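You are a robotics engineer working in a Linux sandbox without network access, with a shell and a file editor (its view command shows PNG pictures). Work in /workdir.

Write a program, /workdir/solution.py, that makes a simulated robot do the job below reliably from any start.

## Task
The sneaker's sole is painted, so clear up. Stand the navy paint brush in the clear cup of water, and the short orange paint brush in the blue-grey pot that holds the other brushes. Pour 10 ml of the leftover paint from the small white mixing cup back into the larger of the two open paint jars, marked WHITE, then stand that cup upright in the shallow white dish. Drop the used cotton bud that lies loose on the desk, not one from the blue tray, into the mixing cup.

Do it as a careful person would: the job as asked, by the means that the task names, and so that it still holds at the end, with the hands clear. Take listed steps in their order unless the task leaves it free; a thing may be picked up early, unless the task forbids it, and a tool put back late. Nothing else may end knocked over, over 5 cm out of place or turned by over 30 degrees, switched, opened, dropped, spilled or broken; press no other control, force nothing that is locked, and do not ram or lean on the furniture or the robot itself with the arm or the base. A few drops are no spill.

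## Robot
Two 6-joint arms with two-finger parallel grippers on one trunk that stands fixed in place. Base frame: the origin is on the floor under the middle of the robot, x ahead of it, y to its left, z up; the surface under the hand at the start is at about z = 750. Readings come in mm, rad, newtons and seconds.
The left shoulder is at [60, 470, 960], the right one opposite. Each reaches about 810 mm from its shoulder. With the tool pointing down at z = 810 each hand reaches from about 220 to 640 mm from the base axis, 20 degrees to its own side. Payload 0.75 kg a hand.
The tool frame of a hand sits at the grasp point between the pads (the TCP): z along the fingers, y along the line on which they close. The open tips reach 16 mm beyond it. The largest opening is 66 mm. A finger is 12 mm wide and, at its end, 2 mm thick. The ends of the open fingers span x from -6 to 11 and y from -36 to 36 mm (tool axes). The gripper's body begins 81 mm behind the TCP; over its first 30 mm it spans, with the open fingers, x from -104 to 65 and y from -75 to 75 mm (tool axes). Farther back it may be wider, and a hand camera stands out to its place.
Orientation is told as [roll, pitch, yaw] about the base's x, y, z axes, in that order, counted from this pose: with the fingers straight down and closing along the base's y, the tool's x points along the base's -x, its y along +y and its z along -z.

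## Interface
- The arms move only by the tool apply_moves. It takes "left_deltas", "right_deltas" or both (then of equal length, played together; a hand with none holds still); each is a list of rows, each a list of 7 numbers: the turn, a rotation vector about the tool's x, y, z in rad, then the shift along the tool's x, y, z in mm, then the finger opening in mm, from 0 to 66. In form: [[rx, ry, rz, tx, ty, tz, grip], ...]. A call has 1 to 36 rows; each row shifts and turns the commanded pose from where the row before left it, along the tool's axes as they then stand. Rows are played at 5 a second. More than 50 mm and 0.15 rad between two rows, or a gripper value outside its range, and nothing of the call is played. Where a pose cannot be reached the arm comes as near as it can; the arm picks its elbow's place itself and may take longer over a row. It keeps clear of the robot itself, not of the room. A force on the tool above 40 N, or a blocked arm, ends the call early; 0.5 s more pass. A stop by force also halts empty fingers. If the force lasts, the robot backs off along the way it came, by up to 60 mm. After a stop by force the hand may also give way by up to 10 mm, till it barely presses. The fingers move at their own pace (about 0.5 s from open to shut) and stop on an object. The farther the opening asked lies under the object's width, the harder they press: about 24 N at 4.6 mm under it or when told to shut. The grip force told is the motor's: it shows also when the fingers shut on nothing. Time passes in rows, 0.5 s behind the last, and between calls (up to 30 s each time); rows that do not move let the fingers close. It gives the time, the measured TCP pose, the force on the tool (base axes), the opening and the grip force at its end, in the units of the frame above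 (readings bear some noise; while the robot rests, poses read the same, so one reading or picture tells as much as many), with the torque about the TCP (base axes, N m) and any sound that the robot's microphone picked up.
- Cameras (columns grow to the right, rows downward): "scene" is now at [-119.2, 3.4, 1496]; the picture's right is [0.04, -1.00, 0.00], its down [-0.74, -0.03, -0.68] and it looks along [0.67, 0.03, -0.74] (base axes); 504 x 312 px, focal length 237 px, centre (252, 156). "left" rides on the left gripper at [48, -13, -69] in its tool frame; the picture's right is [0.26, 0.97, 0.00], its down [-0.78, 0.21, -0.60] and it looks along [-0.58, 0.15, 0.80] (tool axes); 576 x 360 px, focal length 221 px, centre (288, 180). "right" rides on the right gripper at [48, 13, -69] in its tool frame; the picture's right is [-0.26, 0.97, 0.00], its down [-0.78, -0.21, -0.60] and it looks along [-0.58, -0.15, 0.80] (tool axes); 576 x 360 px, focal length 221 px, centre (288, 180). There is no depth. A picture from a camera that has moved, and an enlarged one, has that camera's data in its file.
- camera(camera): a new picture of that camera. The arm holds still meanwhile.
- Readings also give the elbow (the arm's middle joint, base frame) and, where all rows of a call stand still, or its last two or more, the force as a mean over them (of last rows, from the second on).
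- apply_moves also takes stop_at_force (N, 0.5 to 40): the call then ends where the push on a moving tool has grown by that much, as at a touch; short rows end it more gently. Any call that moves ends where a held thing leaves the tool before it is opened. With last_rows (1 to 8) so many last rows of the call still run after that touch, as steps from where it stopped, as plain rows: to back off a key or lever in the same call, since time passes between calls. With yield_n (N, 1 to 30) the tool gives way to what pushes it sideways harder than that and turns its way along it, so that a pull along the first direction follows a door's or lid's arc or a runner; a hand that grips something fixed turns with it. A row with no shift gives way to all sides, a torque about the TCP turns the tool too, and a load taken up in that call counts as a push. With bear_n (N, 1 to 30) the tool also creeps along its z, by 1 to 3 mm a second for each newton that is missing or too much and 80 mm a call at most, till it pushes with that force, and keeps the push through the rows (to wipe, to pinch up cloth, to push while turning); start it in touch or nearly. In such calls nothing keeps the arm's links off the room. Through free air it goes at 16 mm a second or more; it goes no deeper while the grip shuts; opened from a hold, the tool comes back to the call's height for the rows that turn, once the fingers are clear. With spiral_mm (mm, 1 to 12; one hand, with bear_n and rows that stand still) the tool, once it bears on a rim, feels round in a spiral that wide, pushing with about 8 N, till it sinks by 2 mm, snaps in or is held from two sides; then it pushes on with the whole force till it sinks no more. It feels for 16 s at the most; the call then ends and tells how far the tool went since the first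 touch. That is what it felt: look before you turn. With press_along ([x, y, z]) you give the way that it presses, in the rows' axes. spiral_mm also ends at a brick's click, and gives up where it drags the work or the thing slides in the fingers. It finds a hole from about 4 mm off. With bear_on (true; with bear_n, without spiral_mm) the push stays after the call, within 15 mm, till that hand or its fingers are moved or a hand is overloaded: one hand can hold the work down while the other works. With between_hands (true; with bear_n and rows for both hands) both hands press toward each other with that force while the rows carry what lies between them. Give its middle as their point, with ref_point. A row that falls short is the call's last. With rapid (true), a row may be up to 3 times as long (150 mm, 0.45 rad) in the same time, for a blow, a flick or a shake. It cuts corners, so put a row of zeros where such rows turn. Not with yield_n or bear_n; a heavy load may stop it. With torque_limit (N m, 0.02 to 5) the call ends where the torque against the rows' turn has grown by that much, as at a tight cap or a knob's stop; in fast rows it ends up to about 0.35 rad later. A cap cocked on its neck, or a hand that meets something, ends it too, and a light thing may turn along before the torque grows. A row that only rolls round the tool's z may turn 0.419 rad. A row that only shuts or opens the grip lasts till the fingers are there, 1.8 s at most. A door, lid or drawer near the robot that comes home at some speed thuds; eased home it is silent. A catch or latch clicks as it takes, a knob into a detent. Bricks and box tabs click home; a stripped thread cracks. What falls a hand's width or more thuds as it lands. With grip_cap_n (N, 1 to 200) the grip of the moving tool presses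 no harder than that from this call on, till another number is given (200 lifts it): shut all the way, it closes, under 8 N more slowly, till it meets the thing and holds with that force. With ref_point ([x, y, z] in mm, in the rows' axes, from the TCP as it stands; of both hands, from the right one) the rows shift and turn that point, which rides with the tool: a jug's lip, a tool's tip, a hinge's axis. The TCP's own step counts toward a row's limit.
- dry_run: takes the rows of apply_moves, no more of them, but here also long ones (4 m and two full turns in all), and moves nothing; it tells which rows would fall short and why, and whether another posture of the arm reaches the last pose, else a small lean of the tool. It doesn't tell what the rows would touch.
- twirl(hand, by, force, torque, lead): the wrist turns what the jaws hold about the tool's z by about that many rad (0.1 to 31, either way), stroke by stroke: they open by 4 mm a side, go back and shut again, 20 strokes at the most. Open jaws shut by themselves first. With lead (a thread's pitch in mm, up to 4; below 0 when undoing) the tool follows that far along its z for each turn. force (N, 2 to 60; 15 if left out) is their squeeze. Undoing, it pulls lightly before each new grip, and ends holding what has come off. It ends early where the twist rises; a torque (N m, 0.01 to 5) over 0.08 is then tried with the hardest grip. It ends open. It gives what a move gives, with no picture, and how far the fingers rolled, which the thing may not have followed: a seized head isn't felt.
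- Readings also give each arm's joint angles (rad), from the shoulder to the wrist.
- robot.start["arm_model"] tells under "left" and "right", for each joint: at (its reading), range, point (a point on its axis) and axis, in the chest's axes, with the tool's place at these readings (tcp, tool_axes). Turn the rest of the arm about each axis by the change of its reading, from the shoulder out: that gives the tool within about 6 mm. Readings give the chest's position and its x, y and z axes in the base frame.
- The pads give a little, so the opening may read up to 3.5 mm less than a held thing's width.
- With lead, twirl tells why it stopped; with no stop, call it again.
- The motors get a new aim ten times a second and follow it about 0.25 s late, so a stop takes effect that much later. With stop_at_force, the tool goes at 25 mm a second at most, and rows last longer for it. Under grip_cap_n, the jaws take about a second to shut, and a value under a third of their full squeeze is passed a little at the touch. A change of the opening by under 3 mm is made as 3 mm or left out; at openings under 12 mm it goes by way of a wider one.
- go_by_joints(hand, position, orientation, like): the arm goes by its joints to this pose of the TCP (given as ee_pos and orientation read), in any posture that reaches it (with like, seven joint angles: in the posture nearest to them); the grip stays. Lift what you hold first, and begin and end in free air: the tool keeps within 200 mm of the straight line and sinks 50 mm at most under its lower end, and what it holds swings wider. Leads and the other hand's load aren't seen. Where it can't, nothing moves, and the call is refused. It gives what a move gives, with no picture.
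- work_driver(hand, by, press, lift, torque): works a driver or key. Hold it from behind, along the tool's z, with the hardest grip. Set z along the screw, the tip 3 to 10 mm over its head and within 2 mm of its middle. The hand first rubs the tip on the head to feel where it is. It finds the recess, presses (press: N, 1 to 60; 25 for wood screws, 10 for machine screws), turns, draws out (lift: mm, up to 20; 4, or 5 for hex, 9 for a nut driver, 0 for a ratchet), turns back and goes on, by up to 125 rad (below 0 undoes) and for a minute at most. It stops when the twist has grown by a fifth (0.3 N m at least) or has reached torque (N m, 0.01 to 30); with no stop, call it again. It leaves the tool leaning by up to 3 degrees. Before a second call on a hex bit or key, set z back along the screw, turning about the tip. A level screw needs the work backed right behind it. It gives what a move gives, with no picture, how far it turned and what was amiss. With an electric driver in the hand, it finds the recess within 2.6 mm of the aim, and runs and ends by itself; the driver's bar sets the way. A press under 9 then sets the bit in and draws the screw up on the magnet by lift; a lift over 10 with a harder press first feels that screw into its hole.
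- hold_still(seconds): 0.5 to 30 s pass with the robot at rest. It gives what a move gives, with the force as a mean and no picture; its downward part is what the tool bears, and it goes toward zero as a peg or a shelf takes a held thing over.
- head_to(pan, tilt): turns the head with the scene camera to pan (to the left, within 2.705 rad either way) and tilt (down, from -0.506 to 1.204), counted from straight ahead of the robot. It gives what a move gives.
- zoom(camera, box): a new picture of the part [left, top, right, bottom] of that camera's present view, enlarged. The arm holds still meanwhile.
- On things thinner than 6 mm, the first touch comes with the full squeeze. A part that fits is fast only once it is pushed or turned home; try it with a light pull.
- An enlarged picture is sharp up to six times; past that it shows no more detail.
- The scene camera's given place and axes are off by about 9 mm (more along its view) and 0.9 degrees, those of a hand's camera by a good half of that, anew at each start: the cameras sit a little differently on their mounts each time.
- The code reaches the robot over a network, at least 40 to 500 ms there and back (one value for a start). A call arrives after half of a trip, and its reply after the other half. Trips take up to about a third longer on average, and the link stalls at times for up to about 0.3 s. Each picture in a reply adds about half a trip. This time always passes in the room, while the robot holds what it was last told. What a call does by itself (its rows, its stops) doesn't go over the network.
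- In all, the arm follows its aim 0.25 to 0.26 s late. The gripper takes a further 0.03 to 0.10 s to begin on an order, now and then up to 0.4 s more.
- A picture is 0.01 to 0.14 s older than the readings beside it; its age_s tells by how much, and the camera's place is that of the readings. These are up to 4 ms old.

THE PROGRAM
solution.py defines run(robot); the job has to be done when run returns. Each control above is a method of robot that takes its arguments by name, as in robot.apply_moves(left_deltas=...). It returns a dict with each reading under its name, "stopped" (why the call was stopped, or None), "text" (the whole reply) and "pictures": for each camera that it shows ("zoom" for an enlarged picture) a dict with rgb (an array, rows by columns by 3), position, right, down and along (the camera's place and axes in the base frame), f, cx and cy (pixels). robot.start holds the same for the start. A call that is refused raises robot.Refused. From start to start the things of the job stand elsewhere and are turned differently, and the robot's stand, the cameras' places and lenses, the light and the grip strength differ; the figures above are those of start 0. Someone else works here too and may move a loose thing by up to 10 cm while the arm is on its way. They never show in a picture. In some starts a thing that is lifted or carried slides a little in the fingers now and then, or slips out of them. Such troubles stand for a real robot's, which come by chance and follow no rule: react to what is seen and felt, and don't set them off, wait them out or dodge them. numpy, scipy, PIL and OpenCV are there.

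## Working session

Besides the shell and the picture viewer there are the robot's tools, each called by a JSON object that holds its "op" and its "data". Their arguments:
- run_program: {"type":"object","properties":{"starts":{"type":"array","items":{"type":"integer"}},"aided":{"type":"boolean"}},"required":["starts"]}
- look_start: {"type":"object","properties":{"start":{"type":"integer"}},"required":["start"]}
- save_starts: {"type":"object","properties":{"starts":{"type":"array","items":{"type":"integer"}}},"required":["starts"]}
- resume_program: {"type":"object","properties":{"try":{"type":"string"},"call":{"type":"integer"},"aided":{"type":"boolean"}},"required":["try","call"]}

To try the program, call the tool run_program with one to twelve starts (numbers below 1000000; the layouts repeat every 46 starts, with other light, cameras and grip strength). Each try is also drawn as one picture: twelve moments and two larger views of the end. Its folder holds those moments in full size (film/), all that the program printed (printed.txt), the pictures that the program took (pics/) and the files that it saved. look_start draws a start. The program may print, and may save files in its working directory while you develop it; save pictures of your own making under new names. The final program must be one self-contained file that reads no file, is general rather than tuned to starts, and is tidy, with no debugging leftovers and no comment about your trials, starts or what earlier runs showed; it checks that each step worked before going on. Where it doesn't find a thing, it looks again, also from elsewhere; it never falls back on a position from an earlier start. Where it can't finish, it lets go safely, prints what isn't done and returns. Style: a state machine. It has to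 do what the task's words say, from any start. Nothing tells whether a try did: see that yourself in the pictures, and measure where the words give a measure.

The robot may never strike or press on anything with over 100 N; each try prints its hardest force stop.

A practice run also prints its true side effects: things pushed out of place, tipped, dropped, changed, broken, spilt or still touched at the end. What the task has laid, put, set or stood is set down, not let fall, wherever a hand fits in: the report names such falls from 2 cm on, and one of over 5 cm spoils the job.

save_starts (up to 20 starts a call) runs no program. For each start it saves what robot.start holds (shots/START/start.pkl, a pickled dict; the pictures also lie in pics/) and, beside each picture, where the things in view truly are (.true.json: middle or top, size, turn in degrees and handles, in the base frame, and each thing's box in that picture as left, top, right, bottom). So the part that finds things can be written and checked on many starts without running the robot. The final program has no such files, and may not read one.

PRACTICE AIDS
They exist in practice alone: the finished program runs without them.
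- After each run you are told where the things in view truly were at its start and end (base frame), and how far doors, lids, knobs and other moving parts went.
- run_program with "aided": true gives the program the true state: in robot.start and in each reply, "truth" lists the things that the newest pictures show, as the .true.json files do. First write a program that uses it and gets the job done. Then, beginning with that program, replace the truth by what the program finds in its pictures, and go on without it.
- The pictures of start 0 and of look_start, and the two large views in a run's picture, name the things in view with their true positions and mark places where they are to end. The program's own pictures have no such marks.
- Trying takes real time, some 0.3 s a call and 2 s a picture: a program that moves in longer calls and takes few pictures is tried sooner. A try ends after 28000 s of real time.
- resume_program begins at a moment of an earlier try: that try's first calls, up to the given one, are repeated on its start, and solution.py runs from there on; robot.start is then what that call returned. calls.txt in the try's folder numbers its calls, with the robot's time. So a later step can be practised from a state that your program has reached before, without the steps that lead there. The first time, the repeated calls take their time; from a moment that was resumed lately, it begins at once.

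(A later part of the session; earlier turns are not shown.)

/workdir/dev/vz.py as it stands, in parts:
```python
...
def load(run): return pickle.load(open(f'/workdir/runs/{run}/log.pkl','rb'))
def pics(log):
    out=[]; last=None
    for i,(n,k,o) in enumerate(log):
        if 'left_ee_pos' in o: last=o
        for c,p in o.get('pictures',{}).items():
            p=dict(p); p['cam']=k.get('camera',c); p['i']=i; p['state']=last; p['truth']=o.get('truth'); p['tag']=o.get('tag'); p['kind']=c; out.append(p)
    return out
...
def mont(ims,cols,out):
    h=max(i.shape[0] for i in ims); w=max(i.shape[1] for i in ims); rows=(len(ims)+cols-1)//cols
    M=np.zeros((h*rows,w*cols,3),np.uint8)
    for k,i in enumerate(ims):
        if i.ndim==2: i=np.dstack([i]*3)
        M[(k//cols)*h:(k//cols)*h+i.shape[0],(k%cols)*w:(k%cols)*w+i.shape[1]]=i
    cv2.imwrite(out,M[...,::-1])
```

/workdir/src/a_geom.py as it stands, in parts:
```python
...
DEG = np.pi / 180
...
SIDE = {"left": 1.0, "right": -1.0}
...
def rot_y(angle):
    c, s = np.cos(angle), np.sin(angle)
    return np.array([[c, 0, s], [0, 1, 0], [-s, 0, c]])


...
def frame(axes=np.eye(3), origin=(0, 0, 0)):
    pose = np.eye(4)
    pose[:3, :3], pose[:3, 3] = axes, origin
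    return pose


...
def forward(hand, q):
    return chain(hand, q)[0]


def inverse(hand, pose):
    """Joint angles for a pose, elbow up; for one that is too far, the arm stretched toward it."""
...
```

{"op": "run_program", "data": {"starts": [0,1,2,3,4,5], "aided": true}}

```text
start 0: the program ran to its end; ended at 83 s after 73 calls; force stops 0; side effects: none; picture: runs/006_start0/film.png
truly, at the start (base frame, mm): navy paint brush middle [391.0, -273.0, 753.0], turned 79.0 degrees; rinsing cup middle [490.0, -2.0, 793.0], turned -123.0 degrees; short orange paint brush middle [296.0, 21.0, 753.0], turned 166.0 degrees; brush pot middle [505.0, -225.0, 800.0], turned 180.0 degrees; mixing cup middle [343.0, 189.0, 773.0], turned 171.0 degrees; white paint jar middle [439.0, 181.0, 771.0], turned 26.0 degrees; white paint dish middle [314.0, 403.0, 764.0], turned 56.0 degrees; cotton bud middle [514.0, 84.0, 752.0], turned -163.0 degrees; red paint brush middle [485.0, -232.0, 838.0], turned 179.0 degrees; yellow paint brush middle [484.0, -219.0, 837.0], turned -178.0 degrees; wax dauber middle [492.0, -142.0, 785.0], turned -180.0 degrees; yellow jar cap middle [484.0, 346.0, 789.0], turned -90.0 degrees; yellow paint jar middle [484.0, 346.0, 771.0], turned -90.0 degrees; folded cleaning cloth middle [555.0, 210.0, 753.0], its own corners [[617.0, 280.0, 751.0], [610.0, 281.0, 753.0], [611.0, 277.0, 754.0], [615.0, 273.0, 756.0]], 27% lying open; black jar cap middle [486.0, 422.0, 789.0], turned -90.0 degrees; red jar cap middle [547.0, 366.0, 789.0], turned -90.0 degrees
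truly, at the end (base frame, mm): navy paint brush middle [391.0, -273.0, 753.0], turned 79.0 degrees; rinsing cup middle [490.0, -2.0, 793.0], turned -123.0 degrees; short orange paint brush middle [296.0, 21.0, 753.0], turned 166.0 degrees; brush pot middle [505.0, -225.0, 800.0], turned 180.0 degrees; mixing cup middle [343.0, 189.0, 773.0], turned 171.0 degrees; white paint jar middle [439.0, 181.0, 771.0], turned 26.0 degrees; white paint dish middle [314.0, 403.0, 764.0], turned 56.0 degrees; cotton bud middle [514.0, 84.0, 752.0], turned -163.0 degrees; black jar cap middle [486.0, 422.0, 789.0], turned -90.0 degrees; yellow jar cap middle [484.0, 346.0, 789.0], turned -90.0 degrees; black paint jar middle [486.0, 422.0, 771.0], turned -90.0 degrees; yellow paint jar middle [484.0, 346.0, 771.0], turned -90.0 degrees; red jar cap middle [547.0, 366.0, 789.0], turned -90.0 degrees; kitchen scale tare button middle [504.0, -605.0, 769.0], slid to -0.0 (shut 0.0, open 2.0); red paint jar middle [547.0, 366.0, 771.0], turned -90.0 degrees; sponge middle [520.0, 630.0, 766.0]
truly, parts that move: kitchen scale tare button slides from 0 (shut) to 2 (open) mm: -0 at the start, -0 to -0 on the way, -0 at the end
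left err [3.98] ang 0.91 lag [-0.25 -0.65  0.59  0.62 -0.2  -0.2  -0.68  0.57  0.5   0.2  -0.3  -0.93]
right err [3.77] ang 1.03 lag [-0.25 -0.65  0.08 -0.2  -0.2  -0.2  -0.89  0.71  0.5   0.2   0.3  -0.69]
237.1 [109.41  90.18] [412.67 200.59]
tiles 4 3 2
left err [3.94] ang 0.49 lag [-0.52 -1.13  0.59  0.62 -0.2  -0.49 -0.68  0.57  0.94  0.51  0.13 -0.93]
left err [4.31] ang 0.73 lag [-0.52 -0.38  0.59  0.33 -0.19 -0.57 -0.17  0.57  0.37  0.51  0.13 -0.93]
left err [1.81] ang 0.96 lag [-0.2  -0.68  0.59  0.33 -0.59 -0.57 -0.17  0.57  0.77  0.33  0.13  0.16]
left err [4.32] ang 0.20 lag [-0.31 -0.68 -0.13  0.33 -0.59 -0.57 -0.17  1.24  0.77  0.28  0.01  0.08]
left err [2.39 2.37 1.82 2.31 2.55] ang 0.50 lag [-0.13 -0.74 -0.22  0.03 -0.21 -0.5  -0.04  1.24  0.39  0.24  0.45  0.08]
left err [2.66 1.51 5.73 2.33 2.2 ] ang 0.49 lag [-0.27 -0.83 -0.57 -0.03 -0.35 -0.76 -0.03  1.62  0.9   0.29  0.24 -0.12]
left err [3.92 3.19 0.63 2.08 2.17] ang 0.53 lag [-0.27 -0.61 -0.27 -0.03 -0.41 -1.12  0.28  1.09  0.42  1.03  0.14 -0.4 ]
left err [4.74] ang 0.74 lag [-0.27 -0.61 -0.27 -0.03 -0.94 -0.86  0.28  0.9   1.19  1.03  0.14 -0.4 ]
left err [2.67] ang 1.06 lag [-0.27 -0.61  0.27  0.93 -0.94 -0.86 -0.73  0.65  1.19  1.03 -0.01 -0.98]
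right err [1.56] ang 0.37 lag [-0.21 -0.61  0.08 -0.2  -0.2   0.09 -0.89  0.71  0.52  0.45  0.   -0.69]
right err [0.93] ang 0.82 lag [-0.1  -0.75  0.08 -0.2  -0.39  0.09 -0.89  0.71  0.82  0.42  0.    0.27]
right err [9.22] ang 1.41 lag [-0.1  -0.4   0.08 -0.04  0.19 -0.31  0.1   0.71 -0.03  0.42  0.    0.27]
right err [9.47] ang 1.29 lag [-0.1  -0.4  -0.63  0.21  0.19 -0.41  0.02  2.1  -0.03  0.42  0.52  0.27]
right err [1.62 1.64 2.87 2.82 4.  ] ang 0.85 lag [-0.42 -0.49 -0.51  0.49 -0.   -0.64 -0.12  1.51  0.41  0.65  0.38  0.06]
right err [2.43 3.97 7.21 2.4  2.54] ang 0.37 lag [-0.1  -0.18 -1.02  0.29  0.71 -0.31 -0.06  2.46 -0.92  0.27  0.43  0.16]
right err [13.33] ang 1.38 lag [-0.1  -0.57 -1.02  0.29 -0.79 -0.31 -0.06  2.46  2.    0.27  0.43  0.16]
right err [6.93] ang 1.40 lag [-0.1  -0.57 -0.52  1.05 -0.79 -0.31 -1.01  0.7   2.    0.27  0.51 -1.01]

start 1: the program ran to its end; ended at 84 s after 73 calls; force stops 0; side effects: none; picture: runs/006_start1/film.png
truly, at the start (base frame, mm): navy paint brush middle [385.0, -324.0, 753.0], turned 97.0 degrees; rinsing cup middle [460.0, -56.0, 793.0], turned 113.0 degrees; short orange paint brush middle [287.0, -37.0, 753.0], turned -86.0 degrees; brush pot middle [505.0, -325.0, 800.0], turned 180.0 degrees; mixing cup middle [391.0, 81.0, 773.0], turned -84.0 degrees; white paint jar middle [320.0, 89.0, 771.0], turned -12.0 degrees; white paint dish middle [262.0, 199.0, 764.0], turned -133.0 degrees; cotton bud middle [556.0, -80.0, 752.0], turned 34.0 degrees; yellow paint brush middle [484.0, -319.0, 837.0], turned -178.0 degrees; yellow jar cap middle [484.0, 246.0, 789.0], turned -90.0 degrees; yellow paint jar middle [484.0, 246.0, 771.0], turned -90.0 degrees; wax dauber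 middle [492.0, -242.0, 785.0], turned -180.0 degrees; folded cleaning cloth middle [555.0, 110.0, 753.0], its own corners [[617.0, 180.0, 751.0], [610.0, 181.0, 753.0], [611.0, 177.0, 754.0], [615.0, 173.0, 756.0]], 27% lying open; red jar cap middle [547.0, 266.0, 789.0], turned -90.0 degrees; black jar cap middle [486.0, 322.0, 789.0], turned -90.0 degrees; red paint jar middle [547.0, 266.0, 771.0], turned -90.0 degrees
truly, at the end (base frame, mm): navy paint brush middle [385.0, -324.0, 753.0], turned 97.0 degrees; rinsing cup middle [460.0, -56.0, 793.0], turned 113.0 degrees; short orange paint brush middle [287.0, -37.0, 753.0], turned -86.0 degrees; brush pot middle [505.0, -325.0, 800.0], turned 180.0 degrees; mixing cup middle [391.0, 81.0, 773.0], turned -84.0 degrees; white paint jar middle [320.0, 89.0, 771.0], turned -12.0 degrees; white paint dish middle [262.0, 199.0, 764.0], turned -133.0 degrees; cotton bud middle [556.0, -80.0, 752.0], turned 34.0 degrees; black jar cap middle [486.0, 322.0, 789.0], turned -90.0 degrees; sponge middle [520.0, 530.0, 766.0]; small spray bottle middle [530.0, 670.0, 862.0], turned -150.0 degrees; black paint jar middle [486.0, 322.0, 771.0], turned -90.0 degrees; yellow jar cap middle [484.0, 246.0, 789.0], turned -90.0 degrees; yellow paint jar middle [484.0, 246.0, 771.0], turned -90.0 degrees; wax dauber middle [492.0, -242.0, 785.0], turned -180.0 degrees; red jar cap middle [547.0, 266.0, 789.0], turned -90.0 degrees
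truly, parts that move: middle desk drawer slides from 0 (shut) to 220 (open) mm: 0 at the start, 0 to 0 on the way, 0 at the end
left err [4.37] ang 1.38 lag [-0.25 -0.65  0.33 -0.2  -0.2  -0.2  -0.78  0.09  0.5   0.2  -0.12 -0.99]
right err [2.2] ang 1.03 lag [-0.25 -0.65 -0.37 -0.2  -0.2  -0.2  -0.69  1.    0.5   0.2   0.24 -1.  ]
250.3 [100.89  86.52] [420.99 203.41]
tiles 4 3 2
left err [2.66] ang 0.28 lag [-0.16 -1.02  0.33 -0.2  -0.2   0.03 -0.78  0.09  0.68 -0.06  0.19 -0.99]
left err [7.98] ang 1.49 lag [-0.16 -0.78  0.33 -0.34 -0.18 -0.39  0.29  0.09  0.48 -0.06  0.19 -0.99]
left err [1.24] ang 1.49 lag [-0.22 -0.21  0.33 -0.34  0.34 -0.39  0.29  0.09 -0.33  0.19  0.19  0.49]
left err [5.35] ang 0.42 lag [-0.14 -0.21 -0.44 -0.34  0.34 -0.39  0.29  1.16 -0.33  0.02  0.27  0.52]
left err [2.96 1.81 3.5  3.4  3.1 ] ang 0.36 lag [-0.22 -0.54 -0.48 -0.25 -0.04 -0.21  0.15  1.93  0.37  0.07  0.29  0.34]
left err [4.29 1.95 2.61 1.02 0.99] ang 0.21 lag [-0.12 -0.81  0.19 -0.21 -0.61 -0.23  0.22  1.58  0.72 -0.03 -0.31  0.14]
left err [5.89 0.68 0.73 3.5  4.83] ang 0.84 lag [-0.17 -0.82 -0.2   0.   -0.61 -0.23  0.07  0.82  0.66  0.11 -0.19  0.14]
left err [1.53] ang 0.11 lag [-0.17 -0.82 -0.2   0.   -0.48 -0.23  0.07  0.61  0.86  0.11 -0.19  0.14]
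left err [3.11] ang 1.05 lag [-0.17 -0.82  0.34  1.04 -0.48 -0.23 -0.68  0.18  0.86  0.11 -0.11 -0.58]
right err [2.23] ang 0.35 lag [-0.1  -0.92 -0.37 -0.2  -0.2   0.02 -0.69  1.    0.57  0.32  0.15 -1.  ]
right err [2.06] ang 1.24 lag [-0.33 -0.71 -0.37 -0.2  -0.33  0.02 -0.69  1.    0.48  0.43  0.15  0.03]
right err [7.47] ang 1.32 lag [-0.33 -0.34 -0.37  0.01 -0.25 -0.45  0.1   1.    0.02  0.43  0.15  0.03]
right err [5.14] ang 0.88 lag [-0.33 -0.34 -0.95  0.22 -0.25 -0.23  0.01  1.99  0.02  0.43  0.51  0.03]
right err [2.24 2.65 0.46 0.92 0.87] ang 0.13 lag [-0.33 -0.39 -0.64  0.45 -0.05 -0.22 -0.01  1.83  0.17  0.55  0.53  0.02]
right err [3.6  4.5  3.11 2.43 2.55] ang 0.61 lag [-0.4   0.85 -1.95 -0.43  1.3  -0.25 -0.01  3.   -1.    0.55  1.57 -0.06]
right err [2.01] ang 1.20 lag [-0.4  -0.83 -1.95 -0.43 -1.19 -0.25 -0.01  3.    1.97  0.55  1.57 -0.06]
right err [4.27] ang 2.03 lag [-0.4  -0.83 -0.48 -0.43 -1.19 -0.25 -0.28  0.86  1.97  0.78  0.24 -0.55]

start 2: the program ran to its end; ended at 101 s after 73 calls; force stops 0; side effects: none; picture: runs/006_start2/film.png
truly, at the start (base frame, mm): navy paint brush middle [303.0, -379.0, 753.0], turned -15.0 degrees; rinsing cup middle [457.0, -94.0, 793.0], turned 133.0 degrees; short orange paint brush middle [324.0, -217.0, 753.0], turned -22.0 degrees; brush pot middle [505.0, -275.0, 800.0], turned 180.0 degrees; mixing cup middle [335.0, 107.0, 773.0], turned 68.0 degrees; white paint jar middle [318.0, 179.0, 771.0], turned -171.0 degrees; white paint dish middle [328.0, 353.0, 764.0], turned -180.0 degrees; cotton bud middle [561.0, 17.0, 752.0], turned -10.0 degrees; red paint brush middle [485.0, -282.0, 838.0], turned 179.0 degrees; yellow paint brush middle [484.0, -269.0, 837.0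], turned -178.0 degrees; wax dauber middle [492.0, -192.0, 785.0], turned 180.0 degrees; yellow jar cap middle [484.0, 296.0, 789.0], turned -90.0 degrees; open wax tin middle [590.0, -245.0, 760.0], turned 180.0 degrees; folded cleaning cloth middle [555.0, 160.0, 753.0], its own corners [[617.0, 230.0, 751.0], [610.0, 230.0, 753.0], [611.0, 226.0, 754.0], [615.0, 223.0, 756.0]], 27% lying open; yellow paint jar middle [484.0, 296.0, 771.0], turned -90.0 degrees; red jar cap middle [547.0, 316.0, 789.0], turned -90.0 degrees
truly, at the end (base frame, mm): navy paint brush middle [303.0, -379.0, 753.0], turned -15.0 degrees; rinsing cup middle [457.0, -94.0, 793.0], turned 133.0 degrees; short orange paint brush middle [324.0, -217.0, 753.0], turned -22.0 degrees; brush pot middle [505.0, -275.0, 800.0], turned 180.0 degrees; mixing cup middle [335.0, 107.0, 773.0], turned 68.0 degrees; white paint jar middle [318.0, 179.0, 771.0], turned -171.0 degrees; white paint dish middle [328.0, 353.0, 764.0], turned -180.0 degrees; cotton bud middle [561.0, 17.0, 752.0], turned -10.0 degrees; black jar cap middle [486.0, 372.0, 789.0], turned -90.0 degrees; black paint jar middle [486.0, 372.0, 771.0], turned -90.0 degrees; yellow jar cap middle [484.0, 296.0, 789.0], turned -90.0 degrees; sponge middle [520.0, 580.0, 766.0]; yellow paint jar middle [484.0, 296.0, 771.0], turned -90.0 degrees; small spray bottle middle [530.0, 720.0, 862.0], turned -150.0 degrees; red jar cap middle [547.0, 316.0, 789.0], turned -90.0 degrees; kitchen scale tare button middle [504.0, -655.0, 769.0], slid to -0.0 (shut 0.0, open 2.0)
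truly, parts that move: kitchen scale tare button slides from 0 (shut) to 2 (open) mm: -0 at the start, -0 to -0 on the way, -0 at the end
left err [3.56] ang 1.11 lag [-0.25 -0.65 -0.18 -0.2  -0.2  -0.2  -0.99  0.69  0.5   0.2   0.25 -0.96]
right err [2.18] ang 1.17 lag [-0.25 -0.65 -0.33  0.73 -0.2  -0.2  -0.71  0.9   0.5   0.2  -0.02 -0.57]
206.7 [127.75  98.49] [392.1  194.83]
tiles 4 3 2
left err [2.55] ang 0.43 lag [-0.33 -1.15 -0.18 -0.2  -0.2   0.   -0.99  0.69  0.61  0.3   0.35 -0.96]
left err [9.07] ang 1.71 lag [-0.33 -0.84 -0.18  0.   -0.44 -0.63  0.19  0.69  0.81  0.3   0.35 -0.96]
left err [2.21] ang 1.18 lag [-0.09 -1.02 -0.18  0.   -0.41 -0.63  0.19  0.69  0.78  0.25  0.35  0.41]
left err [1.15] ang 0.41 lag [-0.16 -1.02  0.11  0.   -0.41 -0.63  0.19  0.61  0.78  0.32 -0.16  0.08]
left err [1.27 1.   1.6  1.89 1.76] ang 0.30 lag [ 0.02 -0.86 -0.27 -0.26  0.15 -0.12  0.18  1.22  0.55  0.06  0.28  0.03]
left err [1.39 0.78 1.08 1.19 1.78] ang 0.36 lag [-0.07 -0.91 -0.33 -0.06  0.15 -0.32  0.23  1.17  0.53  0.25  0.35  0.03]
left err [2.39 1.68 1.23 0.96 1.25] ang 0.54 lag [-0.22 -1.29  0.02  0.7  -0.48 -0.75 -0.09  0.61  1.01  0.7   0.24 -0.69]
left err [1.68] ang 0.36 lag [-0.22 -1.29  0.02  0.7  -0.42 -0.75 -0.09  0.7   0.99  0.7   0.24 -0.69]
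left err [3.01] ang 0.60 lag [-0.22 -1.29 -0.07  0.7  -0.42 -0.75 -0.95  0.39  0.99  1.    0.24 -0.69]
right err [1.55] ang 0.13 lag [-0.35 -0.95 -0.33  0.73 -0.2  -0.24 -0.71  0.9   0.69  0.14 -0.02 -0.57]
right err [2.27] ang 0.74 lag [-0.18 -0.82 -0.33  0.73 -0.42 -0.24 -0.71  0.9   0.62  0.3  -0.02  0.31]
right err [3.93] ang 1.29 lag [-0.18 -0.04 -0.33 -0.16  0.23 -0.41  0.07  0.9  -0.41  0.3  -0.02  0.31]
right err [2.65] ang 0.95 lag [-0.18 -0.04 -0.64  0.1   0.23 -0.66  0.05  1.5  -0.41  0.3   0.59  0.31]
right err [2.66 0.77 2.23 2.3  1.97] ang 0.35 lag [-0.18 -0.2  -0.63  0.21  0.09 -0.41  0.01  1.77  0.07  0.41  0.18 -0.  ]
right err [3.02 0.81 2.55 2.25 1.05] ang 0.45 lag [ 0.02 -0.33 -1.04 -0.06  0.07 -0.43  0.15  2.07 -0.04  0.    0.48 -0.  ]
right err [1.44] ang 0.24 lag [ 0.02  0.01 -1.04 -0.06  0.24 -0.43  0.15  2.07 -0.49  0.    0.48 -0.  ]
right err [3.1] ang 1.10 lag [ 0.02  0.01 -0.55  0.65  0.24 -0.43 -0.63  1.03 -0.49  0.    0.18 -0.81]

start 3: the program ran to its end; ended at 81 s after 73 calls; force stops 0; side effects: none; picture: runs/006_start3/film.png
truly, at the start (base frame, mm): navy paint brush middle [281.0, -258.0, 753.0], turned -51.0 degrees; rinsing cup middle [500.0, -85.0, 793.0], turned -92.0 degrees; short orange paint brush middle [260.0, -68.0, 753.0], turned 58.0 degrees; brush pot middle [505.0, -275.0, 800.0], turned 180.0 degrees; mixing cup middle [355.0, 145.0, 773.0], turned -161.0 degrees; white paint jar middle [402.0, 233.0, 771.0], turned -129.0 degrees; white paint dish middle [255.0, 275.0, 764.0], turned 121.0 degrees; cotton bud middle [565.0, 29.0, 752.0], turned 105.0 degrees; yellow jar cap middle [484.0, 296.0, 789.0], turned -90.0 degrees; yellow paint jar middle [484.0, 296.0, 771.0], turned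 -90.0 degrees; folded cleaning cloth middle [555.0, 160.0, 753.0], its own corners [[617.0, 230.0, 751.0], [610.0, 230.0, 753.0], [611.0, 226.0, 754.0], [615.0, 223.0, 756.0]], 27% lying open; black jar cap middle [486.0, 372.0, 789.0], turned -90.0 degrees; red jar cap middle [547.0, 316.0, 789.0], turned -90.0 degrees; yellow paint brush middle [484.0, -269.0, 837.0], turned -178.0 degrees; black paint jar middle [486.0, 372.0, 771.0], turned -90.0 degrees; red paint jar middle [547.0, 316.0, 771.0], turned -90.0 degrees
truly, at the end (base frame, mm): navy paint brush middle [281.0, -258.0, 753.0], turned -51.0 degrees; rinsing cup middle [500.0, -85.0, 793.0], turned -92.0 degrees; short orange paint brush middle [260.0, -68.0, 753.0], turned 58.0 degrees; brush pot middle [505.0, -275.0, 800.0], turned 180.0 degrees; mixing cup middle [355.0, 145.0, 773.0], turned -161.0 degrees; white paint jar middle [402.0, 233.0, 771.0], turned -129.0 degrees; white paint dish middle [255.0, 275.0, 764.0], turned 121.0 degrees; cotton bud middle [565.0, 29.0, 752.0], turned 105.0 degrees; black jar cap middle [486.0, 372.0, 789.0], turned -90.0 degrees; black paint jar middle [486.0, 372.0, 771.0], turned -90.0 degrees; yellow jar cap middle [484.0, 296.0, 789.0], turned -90.0 degrees; sponge middle [520.0, 580.0, 766.0]; yellow paint jar middle [484.0, 296.0, 771.0], turned -90.0 degrees; red jar cap middle [547.0, 316.0, 789.0], turned -90.0 degrees; small spray bottle middle [530.0, 720.0, 862.0], turned -150.0 degrees; kitchen scale tare button middle [504.0, -655.0, 769.0], slid to -0.0 (shut 0.0, open 2.0)
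truly, parts that move: middle desk drawer slides from 0 (shut) to 220 (open) mm: 0 at the start, 0 to 0 on the way, 0 at the end; kitchen scale tare button slides from 0 (shut) to 2 (open) mm: -0 at the start, -0 to -0 on the way, -0 at the end
left err [3.33] ang 1.22 lag [-0.25 -0.65 -0.41 -0.2  -0.2  -0.2  -0.21  0.72  0.5   0.2   0.03 -0.17]
right err [3.83] ang 1.26 lag [-0.25 -0.65 -0.32 -0.2  -0.2  -0.2  -0.82  0.63  0.5   0.2   0.34 -0.9 ]
194.8 [134.88 102.03] [384.04 192.78]
tiles 5 3 2
left err [1.61] ang 0.22 lag [-0.5  -0.89 -0.41 -0.2  -0.2  -0.28 -0.21  0.72  0.69  0.32  0.09 -0.17]
left err [3.14] ang 0.47 lag [-0.5  -0.72 -0.41  0.13 -0.11 -0.38  0.08  0.72  0.44  0.32  0.09 -0.17]
left err [2.28] ang 0.44 lag [-0.23 -0.45 -0.41  0.13 -0.16 -0.38  0.08  0.72  0.19  0.2   0.09  0.4 ]
left err [2.3] ang 0.75 lag [-0.31 -0.45 -0.39  0.13 -0.16 -0.38  0.08  1.03  0.19  0.5   0.19 -0.18]
left err [1.12 1.19 1.03 1.37 1.36] ang 0.20 lag [-0.14 -0.76 -0.39 -0.24 -0.16 -0.23  0.21  1.03  0.44  0.5   0.16  0.21]
left err [4.66 1.11 1.76 1.19 1.61] ang 0.60 lag [-0.14 -0.76 -0.44  0.04 -0.11 -0.07  0.29  1.68  0.44  0.52  0.23  0.13]
left err [5.31 1.04 1.88 1.08 1.03] ang 0.17 lag [-0.2  -0.48 -0.5  -0.05 -0.18  0.01  0.16  1.1   0.29  0.05 -0.04  0.18]
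left err [2.98] ang 0.36 lag [-0.2  -0.48 -0.5  -0.05 -0.86  0.01  0.16  0.49  1.24  0.05 -0.04  0.18]
left err [3.88] ang 1.11 lag [-0.2  -0.48  0.03 -0.05 -0.86  0.01 -0.41  0.72  1.24  0.85 -0.21 -0.82]
right err [1.12] ang 0.23 lag [-0.49 -0.68 -0.32 -0.2  -0.2  -0.44 -0.82  0.63  0.67  0.43  0.18 -0.9 ]
right err [2.45] ang 1.01 lag [-0.21 -0.68 -0.32 -0.2  -0.28 -0.44 -0.82  0.63  0.44  0.23  0.18  0.22]
right err [8.09] ang 0.83 lag [-0.21 -0.43 -0.32  0.21 -0.34 -0.35 -0.01  0.63  0.23  0.23  0.18  0.22]
right err [6.39] ang 0.71 lag [-0.21 -0.43 -0.44  0.14 -0.34 -0.29 -0.    1.49  0.23  0.23  0.12  0.22]
right err [1.95 1.77 1.47 2.74 3.05] ang 0.42 lag [-0.43 -0.39 -0.72  0.54 -0.13 -0.46 -0.12  1.78  0.23  0.87  0.25  0.15]
right err [1.64 3.66 2.18 1.59 1.54] ang 0.18 lag [-0.26  0.85 -1.95  0.31  1.3  -0.37 -0.11  3.   -1.    0.36  1.7  -0.02]
right err [11.14] ang 1.72 lag [-0.26 -0.75 -1.95  0.31 -0.59 -0.37 -0.11  3.    0.77  0.36  1.7  -0.02]
right err [4.05] ang 2.27 lag [-0.26 -0.75 -0.17  0.31 -0.59 -0.37 -0.97  0.81  0.77  0.36 -0.05 -1.23]

start 4: the program ran to its end; ended at 104 s after 73 calls; force stops 0; side effects: none; picture: runs/006_start4/film.png
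truly, at the start (base frame, mm): navy paint brush middle [294.0, -228.0, 753.0], turned -91.0 degrees; rinsing cup middle [477.0, -119.0, 793.0], turned -154.0 degrees; short orange paint brush middle [259.0, -158.0, 753.0], turned -92.0 degrees; brush pot middle [505.0, -325.0, 800.0], turned 180.0 degrees; mixing cup middle [405.0, -4.0, 773.0], turned -150.0 degrees; white paint jar middle [440.0, 96.0, 771.0], turned 178.0 degrees; white paint dish middle [371.0, 257.0, 764.0], turned 143.0 degrees; cotton bud middle [573.0, -67.0, 752.0], turned 132.0 degrees; yellow jar cap middle [484.0, 246.0, 789.0], turned -90.0 degrees; yellow paint brush middle [484.0, -319.0, 837.0], turned -178.0 degrees; yellow paint jar middle [484.0, 246.0, 771.0], turned -90.0 degrees; folded cleaning cloth middle [555.0, 110.0, 753.0], its own corners [[617.0, 180.0, 751.0], [610.0, 180.0, 753.0], [611.0, 176.0, 754.0], [615.0, 173.0, 756.0]], 27% lying open; red jar cap middle [547.0, 266.0, 789.0], turned -90.0 degrees; black jar cap middle [486.0, 322.0, 789.0], turned -90.0 degrees; wax dauber middle [492.0, -242.0, 785.0], turned 180.0 degrees; red paint jar middle [547.0, 266.0, 771.0], turned -90.0 degrees
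truly, at the end (base frame, mm): navy paint brush middle [294.0, -228.0, 753.0], turned -91.0 degrees; rinsing cup middle [477.0, -119.0, 793.0], turned -154.0 degrees; short orange paint brush middle [259.0, -158.0, 753.0], turned -92.0 degrees; brush pot middle [505.0, -325.0, 800.0], turned 180.0 degrees; mixing cup middle [405.0, -4.0, 773.0], turned -150.0 degrees; white paint jar middle [440.0, 96.0, 771.0], turned 178.0 degrees; white paint dish middle [371.0, 257.0, 764.0], turned 143.0 degrees; cotton bud middle [573.0, -67.0, 752.0], turned 132.0 degrees; black jar cap middle [486.0, 322.0, 789.0], turned -90.0 degrees; sponge middle [520.0, 530.0, 766.0]; small spray bottle middle [530.0, 670.0, 862.0], turned -150.0 degrees; black paint jar middle [486.0, 322.0, 771.0], turned -90.0 degrees; yellow jar cap middle [484.0, 246.0, 789.0], turned -90.0 degrees; wax dauber middle [492.0, -242.0, 785.0], turned 180.0 degrees; yellow paint jar middle [484.0, 246.0, 771.0], turned -90.0 degrees; red jar cap middle [547.0, 266.0, 789.0], turned -90.0 degrees
left err [2.2] ang 1.08 lag [-0.25 -0.65 -0.2  -0.2  -0.2  -0.2  -0.5   0.84  0.5   0.2   0.11 -0.35]
right err [2.12] ang 0.92 lag [-0.25 -0.65 -0.38 -0.2  -0.2  -0.2  -0.71  1.05  0.5   0.2   0.18 -0.56]
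191.7 [136.44 102.62] [381.57 192.  ]
tiles 5 3 2
left err [2.06] ang 0.19 lag [-0.41 -0.73 -0.2  -0.2  -0.2  -0.43 -0.5   0.84  0.33  0.1   0.4  -0.35]
left err [6.02] ang 0.69 lag [-0.41 -0.55 -0.2   0.16  0.03 -0.36  0.05  0.84  0.14  0.1   0.4  -0.35]
left err [2.79] ang 0.38 lag [-0.17 -0.42 -0.2   0.16 -0.04 -0.36  0.05  0.84 -0.03  0.27  0.4   0.3 ]
left err [6.08] ang 0.60 lag [-0.08 -0.42 -0.64  0.16 -0.04 -0.36  0.05  1.8  -0.03  0.19  0.46  0.3 ]
left err [1.87 0.74 0.88 4.31 4.24] ang 0.83 lag [-0.09 -0.72 -0.82 -0.13 -0.   -0.04  0.05  2.19  0.55  0.02  0.55  0.26]
left err [1.19 0.89 5.29 3.67 5.64] ang 1.12 lag [-0.09 -0.82 -0.54  0.18 -0.34 -0.1   0.03  2.47 -0.38  0.28  0.58 -0.16]
left err [7.63 3.69 3.6  1.67 1.16] ang 0.20 lag [-0.09 -0.85 -0.08  0.34 -0.41 -0.12  0.25  1.23  0.62  0.49  0.11 -0.16]
left err [1.81] ang 0.37 lag [-0.09 -0.85 -0.08  0.34 -0.24 -0.12  0.25  1.2   0.71  0.49  0.11 -0.16]
left err [3.75] ang 0.82 lag [-0.09 -0.85  0.15  0.34 -0.24 -0.12 -0.58  0.35  0.71  0.49  0.18 -0.72]
right err [0.83] ang 0.22 lag [-0.2  -0.78 -0.38 -0.2  -0.2  -0.32 -0.71  1.05  0.6   0.27  0.09 -0.56]
right err [1.12] ang 0.89 lag [-0.15 -0.76 -0.38 -0.2  -0.03 -0.32 -0.71  1.05  0.37  0.25  0.09  0.33]
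right err [7.62] ang 1.04 lag [-0.15 -0.39 -0.38 -0.23 -0.15 -0.4   0.23  1.05 -0.1   0.25  0.09  0.33]
right err [3.62] ang 0.72 lag [-0.15 -0.39 -0.31  0.02 -0.15 -0.35  0.12  1.52 -0.1   0.25  0.21  0.33]
right err [3.36 1.76 1.21 2.01 2.02] ang 0.47 lag [-0.35 -0.36 -0.29  0.37 -0.16 -0.33 -0.11  1.67  0.35  0.65  0.07 -0.2 ]
right err [3.31 0.92 0.79 0.85 0.76] ang 0.27 lag [-0.4  -0.82 -1.33  0.2  -0.22 -0.33 -0.11  2.27  0.76  0.34  0.73  0.04]
right err [2.24] ang 0.24 lag [-0.4  -0.48 -1.33  0.2  -0.36 -0.33 -0.11  2.27  0.45  0.34  0.73  0.04]
right err [2.86] ang 1.13 lag [-0.4  -0.48 -0.33  0.2  -0.36 -0.33 -0.36  1.15  0.45  0.34 -0.05 -0.63]

start 5: the program ran to its end; ended at 84 s after 73 calls; force stops 0; side effects: none; picture: runs/006_start5/film.png
truly, at the start (base frame, mm): navy paint brush middle [371.0, -282.0, 753.0], turned -1.0 degrees; rinsing cup middle [488.0, -12.0, 793.0], turned 92.0 degrees; short orange paint brush middle [372.0, -69.0, 753.0], turned 85.0 degrees; brush pot middle [505.0, -225.0, 800.0], turned 180.0 degrees; mixing cup middle [252.0, 189.0, 773.0], turned -177.0 degrees; white paint jar middle [454.0, 267.0, 771.0], turned -124.0 degrees; white paint dish middle [360.0, 398.0, 764.0], turned 71.0 degrees; cotton bud middle [466.0, 126.0, 752.0], turned -107.0 degrees; red paint brush middle [485.0, -232.0, 838.0], turned 179.0 degrees; yellow paint brush middle [484.0, -219.0, 837.0], turned -178.0 degrees; wax dauber middle [492.0, -142.0, 785.0], turned 180.0 degrees; yellow jar cap middle [484.0, 346.0, 789.0], turned -90.0 degrees; yellow paint jar middle [484.0, 346.0, 771.0], turned -90.0 degrees; black jar cap middle [486.0, 422.0, 789.0], turned -90.0 degrees; red jar cap middle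 [547.0, 366.0, 789.0], turned -90.0 degrees
truly, at the end (base frame, mm): navy paint brush middle [371.0, -282.0, 753.0], turned -1.0 degrees; rinsing cup middle [488.0, -12.0, 793.0], turned 92.0 degrees; short orange paint brush middle [372.0, -69.0, 753.0], turned 85.0 degrees; brush pot middle [505.0, -225.0, 800.0], turned 180.0 degrees; mixing cup middle [252.0, 189.0, 773.0], turned -177.0 degrees; white paint jar middle [454.0, 267.0, 771.0], turned -124.0 degrees; white paint dish middle [360.0, 398.0, 764.0], turned 71.0 degrees; black jar cap middle [486.0, 422.0, 789.0], turned -90.0 degrees; yellow jar cap middle [484.0, 346.0, 789.0], turned -90.0 degrees; black paint jar middle [486.0, 422.0, 771.0], turned -90.0 degrees; yellow paint jar middle [484.0, 346.0, 771.0], turned -90.0 degrees; red jar cap middle [547.0, 366.0, 789.0], turned -90.0 degrees; kitchen scale tare button middle [504.0, -605.0, 769.0], slid to -0.0 (shut 0.0, open 2.0); red paint jar middle [547.0, 366.0, 771.0], turned -90.0 degrees; sponge middle [520.0, 630.0, 766.0]; green jar cap middle [610.0, 378.0, 789.0], turned -90.0 degrees
truly, parts that move: kitchen scale tare button slides from 0 (shut) to 2 (open) mm: -0 at the start, -0 to -0 on the way, -0 at the end; middle desk drawer slides from 0 (shut) to 220 (open) mm: 0 at the start, 0 to 0 on the way, 0 at the end
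left err [3.5] ang 0.64 lag [-0.25 -0.65  0.11 -0.2  -0.2  -0.2  -0.09  0.65  0.5   0.2   0.21 -0.16]
right err [2.07] ang 1.55 lag [-0.25 -0.65 -0.46 -0.2  -0.2  -0.2  -0.76  1.08  0.5   0.2   0.09 -0.98]
195.7 [134.34 101.66] [384.65 192.85]
tiles 5 3 2
left err [1.9] ang 0.46 lag [-0.58 -1.1   0.11 -0.2  -0.2  -0.35 -0.09  0.65  0.73  0.3   0.02 -0.16]
left err [2.56] ang 0.62 lag [-0.58 -0.74  0.11  0.14  0.09 -0.43  0.09  0.65  0.55  0.3   0.02 -0.16]
left err [3.02] ang 0.28 lag [-0.32 -0.73  0.11  0.14 -0.29 -0.43  0.09  0.65  0.71  0.54  0.02  0.34]
left err [1.56] ang 0.41 lag [-0.21 -0.73 -0.18  0.14 -0.29 -0.43  0.09  0.87  0.71  0.42  0.03  0.06]
left err [1.22 3.26 2.02 2.03 1.92] ang 0.49 lag [-0.16 -0.46 -0.56 -0.33 -0.13  0.09  0.19  1.32  0.27  0.42  0.19  0.07]
left err [1.52 1.07 1.25 2.78 2.77] ang 0.45 lag [-0.21 -0.47 -0.55 -0.33 -0.23 -0.42  0.14  1.42  0.5   0.34  0.4  -0.13]
left err [1.83 0.65 0.8  0.54 0.52] ang 0.12 lag [-0.16 -0.66 -0.33 -0.33 -0.44 -0.23  0.06  1.29  0.65  0.82  0.11 -0.15]
left err [3.52] ang 0.47 lag [-0.16 -0.66 -0.33 -0.33 -0.29 -0.23  0.06  0.64  1.1   0.82  0.11 -0.15]
left err [2.94] ang 0.85 lag [-0.16 -0.66  0.04  0.49 -0.29 -0.23 -0.16  0.47  1.1   0.82  0.2  -0.38]
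right err [1.27] ang 0.44 lag [-0.47 -0.8  -0.46 -0.2  -0.2  -0.31 -0.76  1.08  0.82  0.55 -0.05 -0.98]
right err [3.46] ang 0.94 lag [-0.16 -0.47 -0.46 -0.2  -0.16 -0.31 -0.76  1.08  0.21  0.54 -0.05  0.14]
right err [9.38] ang 1.01 lag [-0.16  0.3  -0.46  0.33  0.4  -0.22  0.1   1.08 -1.    0.54 -0.05  0.14]
right err [7.01] ang 1.13 lag [-0.16  0.3  -0.65  0.21  0.4  -0.29  0.12  1.99 -1.    0.54  0.36  0.14]
right err [1.77 3.18 2.54 2.   2.09] ang 0.12 lag [-0.3  -0.62  0.22  0.21 -0.43 -0.5  -0.11  1.52  0.87  0.71 -0.28 -0.16]
right err [2.35 3.57 2.04 2.01 2.3 ] ang 0.25 lag [-0.09 -0.13 -0.63  0.22 -0.43 -0.41  0.13  2.04 -0.38  0.32  0.25  0.23]
right err [2.98] ang 0.85 lag [-0.09 -0.36 -0.63  0.22  0.06 -0.41  0.13  2.04  0.1   0.32  0.25  0.23]
right err [3.9] ang 1.18 lag [-0.09 -0.36 -0.25  0.93  0.06 -0.41 -0.54  0.9   0.1   0.32  0.11 -0.75]
```

```bash
cd /workdir; cat > tmp/v3.py <<'E'
import sys; sys.path.insert(0,'dev')
from vz import load,pics
exec(open('src/a_geom.py').read())
np.set_printoptions(precision=2,suppress=True,linewidth=200)
def rp(o,h): return frame(Rotation.from_euler("xyz", o[h + "_orientation"]).as_matrix() @ rot_y(np.pi),o[h+'_ee_pos'])
for run in('006_start0','006_start1','006_start3'):
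  L=load(run)
  for h in SIDE:
    D=[]
    for n,k,o in L:
        if 'left_ee_pos' in o and (h+'_deltas' in k):
            q=np.delete(o[h+'_joint angles'],2); T=rp(o,h); F=forward(h,q)
            D.append(np.r_[T[:3,3]-F[:3,3],(inverse(h,T)-q)/DEG])
    D=np.array(D); print(run,h,D.mean(0),D.std(0))
L=load('006_start1'); h='right'
for n,k,o in L[-22:]:
    if 'left_ee_pos' in o: print(n,o['clock'],o[h+'_ee_pos'],np.delete(o[h+'_joint angles'],2)/DEG, inverse(h,rp(o,h))/DEG)
E
python tmp/v3.py
```

```text
006_start0 left [-0.31  0.02  0.2   0.01 -0.1   0.09  0.02 -0.05  0.04] [0.23 0.23 0.28 0.03 0.04 0.03 0.04 0.04 0.04]
006_start0 right [-0.22 -0.28  0.18 -0.01 -0.19  0.29 -0.01 -0.14  0.07] [0.27 0.23 0.27 0.03 0.21 0.41 0.04 0.2  0.05]
006_start1 left [-0.1   0.27  0.16 -0.02 -0.09  0.1   0.01 -0.04  0.04] [0.26 0.21 0.35 0.03 0.05 0.05 0.05 0.06 0.04]
006_start1 right [-0.35 -0.02  0.16  0.02 -0.14  0.21  0.01 -0.1   0.07] [0.24 0.21 0.38 0.02 0.08 0.16 0.03 0.1  0.05]
006_start3 left [-0.29  0.1   0.21  0.02 -0.09  0.08 -0.01 -0.01  0.05] [0.28 0.33 0.37 0.05 0.05 0.05 0.05 0.04 0.05]
006_start3 right [-0.33 -0.15  0.23  0.   -0.12  0.15  0.   -0.06  0.05] [0.32 0.29 0.4  0.05 0.1  0.2  0.05 0.1  0.06]
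apply_moves 59.8 [420.9, -152.2, 978.8] [ 41.08  44.    39.88   0.57 116.2    0.69] [ 41.12  43.76  40.24   0.66 115.99   0.81]
hold_still 60.9 [421.0, -152.2, 978.9] [ 41.08  44.    39.82   0.69 116.31   0.8 ] [ 41.11  43.79  40.16   0.67 116.04   0.86]
apply_moves 64.0 [409.6, -170.3, 985.1] [36.5  24.12 71.28  9.4  89.38 67.09] [36.53 23.95 71.45  9.43 89.26 67.18]
hold_still 65.1 [409.5, -170.4, 985.2] [36.5  24.01 71.39  9.51 89.32 67.21] [36.53 23.92 71.48  9.43 89.26 67.18]
apply_moves 67.6 [478.7, -325.9, 984.7] [18.79 17.3  81.19  0.4  81.47  0.69] [18.81 17.21 81.29  0.41 81.5   0.76]
apply_moves 68.4 [479.4, -328.8, 985.1] [18.68 17.42 80.9  -0.29 81.99  0.57] [18.73 17.35 81.   -0.29 81.94  0.67]
apply_moves 69.2 [481.0, -326.7, 984.6] [18.68 17.82 80.5   0.17 81.99  0.69] [18.69 17.71 80.55  0.23 81.9   0.78]
apply_moves 69.9 [481.7, -326.3, 985.0] [18.79 17.82 80.27  0.   81.82  0.69] [18.82 17.74 80.43 -0.   81.83  0.83]
hold_still 71.0 [481.6, -326.2, 985.1] [18.79 17.82 80.39  0.   81.82  0.69] [18.83 17.65 80.56 -0.   81.68  0.84]
hold_still 72.1 [481.8, -326.1, 985.0] [18.79 17.82 80.39  0.   81.7   0.69] [18.84 17.65 80.56 -0.   81.61  0.73]
apply_moves 74.6 [440.3, -69.1, 986.8] [ 46.58  46.98  30.31  -0.29 102.67   0.8 ] [ 46.61  46.78  30.74  -0.29 102.49   0.83]
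apply_moves 75.3 [440.0, -68.8, 981.6] [ 46.7   46.98  31.28  -0.4  101.99   0.57] [ 46.7   46.73  31.85  -0.41 101.72   0.61]
apply_moves 76.1 [438.7, -69.3, 987.7] [ 46.7   45.49  33.12  -0.29 101.01   0.52] [ 46.72  45.29  33.35  -0.3  100.85   0.49]
apply_moves 76.9 [437.7, -68.5, 986.9] [ 46.81  45.21  33.8   -0.17 100.5    0.57] [ 46.81  45.07  33.92  -0.18 100.44   0.66]
hold_still 78.0 [437.5, -68.4, 987.0] [ 46.81  45.09  33.92  -0.17 100.5    0.57] [ 46.84  45.05  33.94  -0.18 100.44   0.68]
hold_still 79.0 [436.3, -67.5, 988.6] [ 46.81  45.09  33.58   0.29 100.73   0.57] [ 46.83  44.92  33.87   0.28 100.52   0.7 ]
apply_moves 80.3 [434.5, -68.3, 1029.6] [ 46.93  51.11  13.81   0.29 113.27   0.69] [ 46.91  50.82  14.28   0.28 113.     0.84]
apply_moves 83.9 [295.9, -470.1, 1051.2] [ -0.29 -24.69 115.91   0.29  86.8   -0.4 ] [ -0.28 -24.73 116.01   0.3   86.71  -0.41]
```

```bash
cd /workdir; cat > tmp/v4.py <<'E'
import sys; sys.path.insert(0,'dev')
from vz import *
P=pics(load(sys.argv[1]))
V=[p['rgb'] for p in P if p['tag']=='view']
mont(V[:7]+V[7:9]+V[-3:],3,'tmp/a.png')
T=[p for p in P if p['tag']=='tile']
for p in T: print(p['f'],p['cx'],p['cy'],p['rgb'].shape,np.median(p['rgb'].reshape(-1,3),0))
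print([k for n,k,o in load(sys.argv[1]) if n=='zoom'])
mont([p['rgb'] for p in T],3,'tmp/b.png')
E
python tmp/v4.py 006_start1
```

```text
1001.2 720.4 356.0 (312, 504, 3) [161. 162. 156.]
1001.2 216.4 356.0 (312, 504, 3) [177. 178. 175.]
1001.2 -287.6 356.0 (312, 504, 3) [105.  96.  83.]
1001.2 720.4 44.0 (312, 504, 3) [191. 196. 192.]
1001.2 216.4 44.0 (312, 504, 3) [168. 172. 169.]
1001.2 -287.6 44.0 (312, 504, 3) [176. 180. 177.]
[{'camera': 'scene', 'box': [71.94074817137329, 66.96171680076017, 197.9407481713733, 144.96171680076017]}, {'camera': 'scene', 'box': [197.9407481713733, 66.96171680076017, 323.9407481713733, 144.96171680076017]}, {'camera': 'scene', 'box': [323.9407481713733, 66.96171680076017, 449.9407481713733, 144.96171680076017]}, {'camera': 'scene', 'box': [71.94074817137329, 144.96171680076017, 197.9407481713733, 222.96171680076017]}, {'camera': 'scene', 'box': [197.9407481713733, 144.96171680076017, 323.9407481713733, 222.96171680076017]}, {'camera': 'scene', 'box': [323.9407481713733, 144.96171680076017, 449.9407481713733, 222.96171680076017]}]
```

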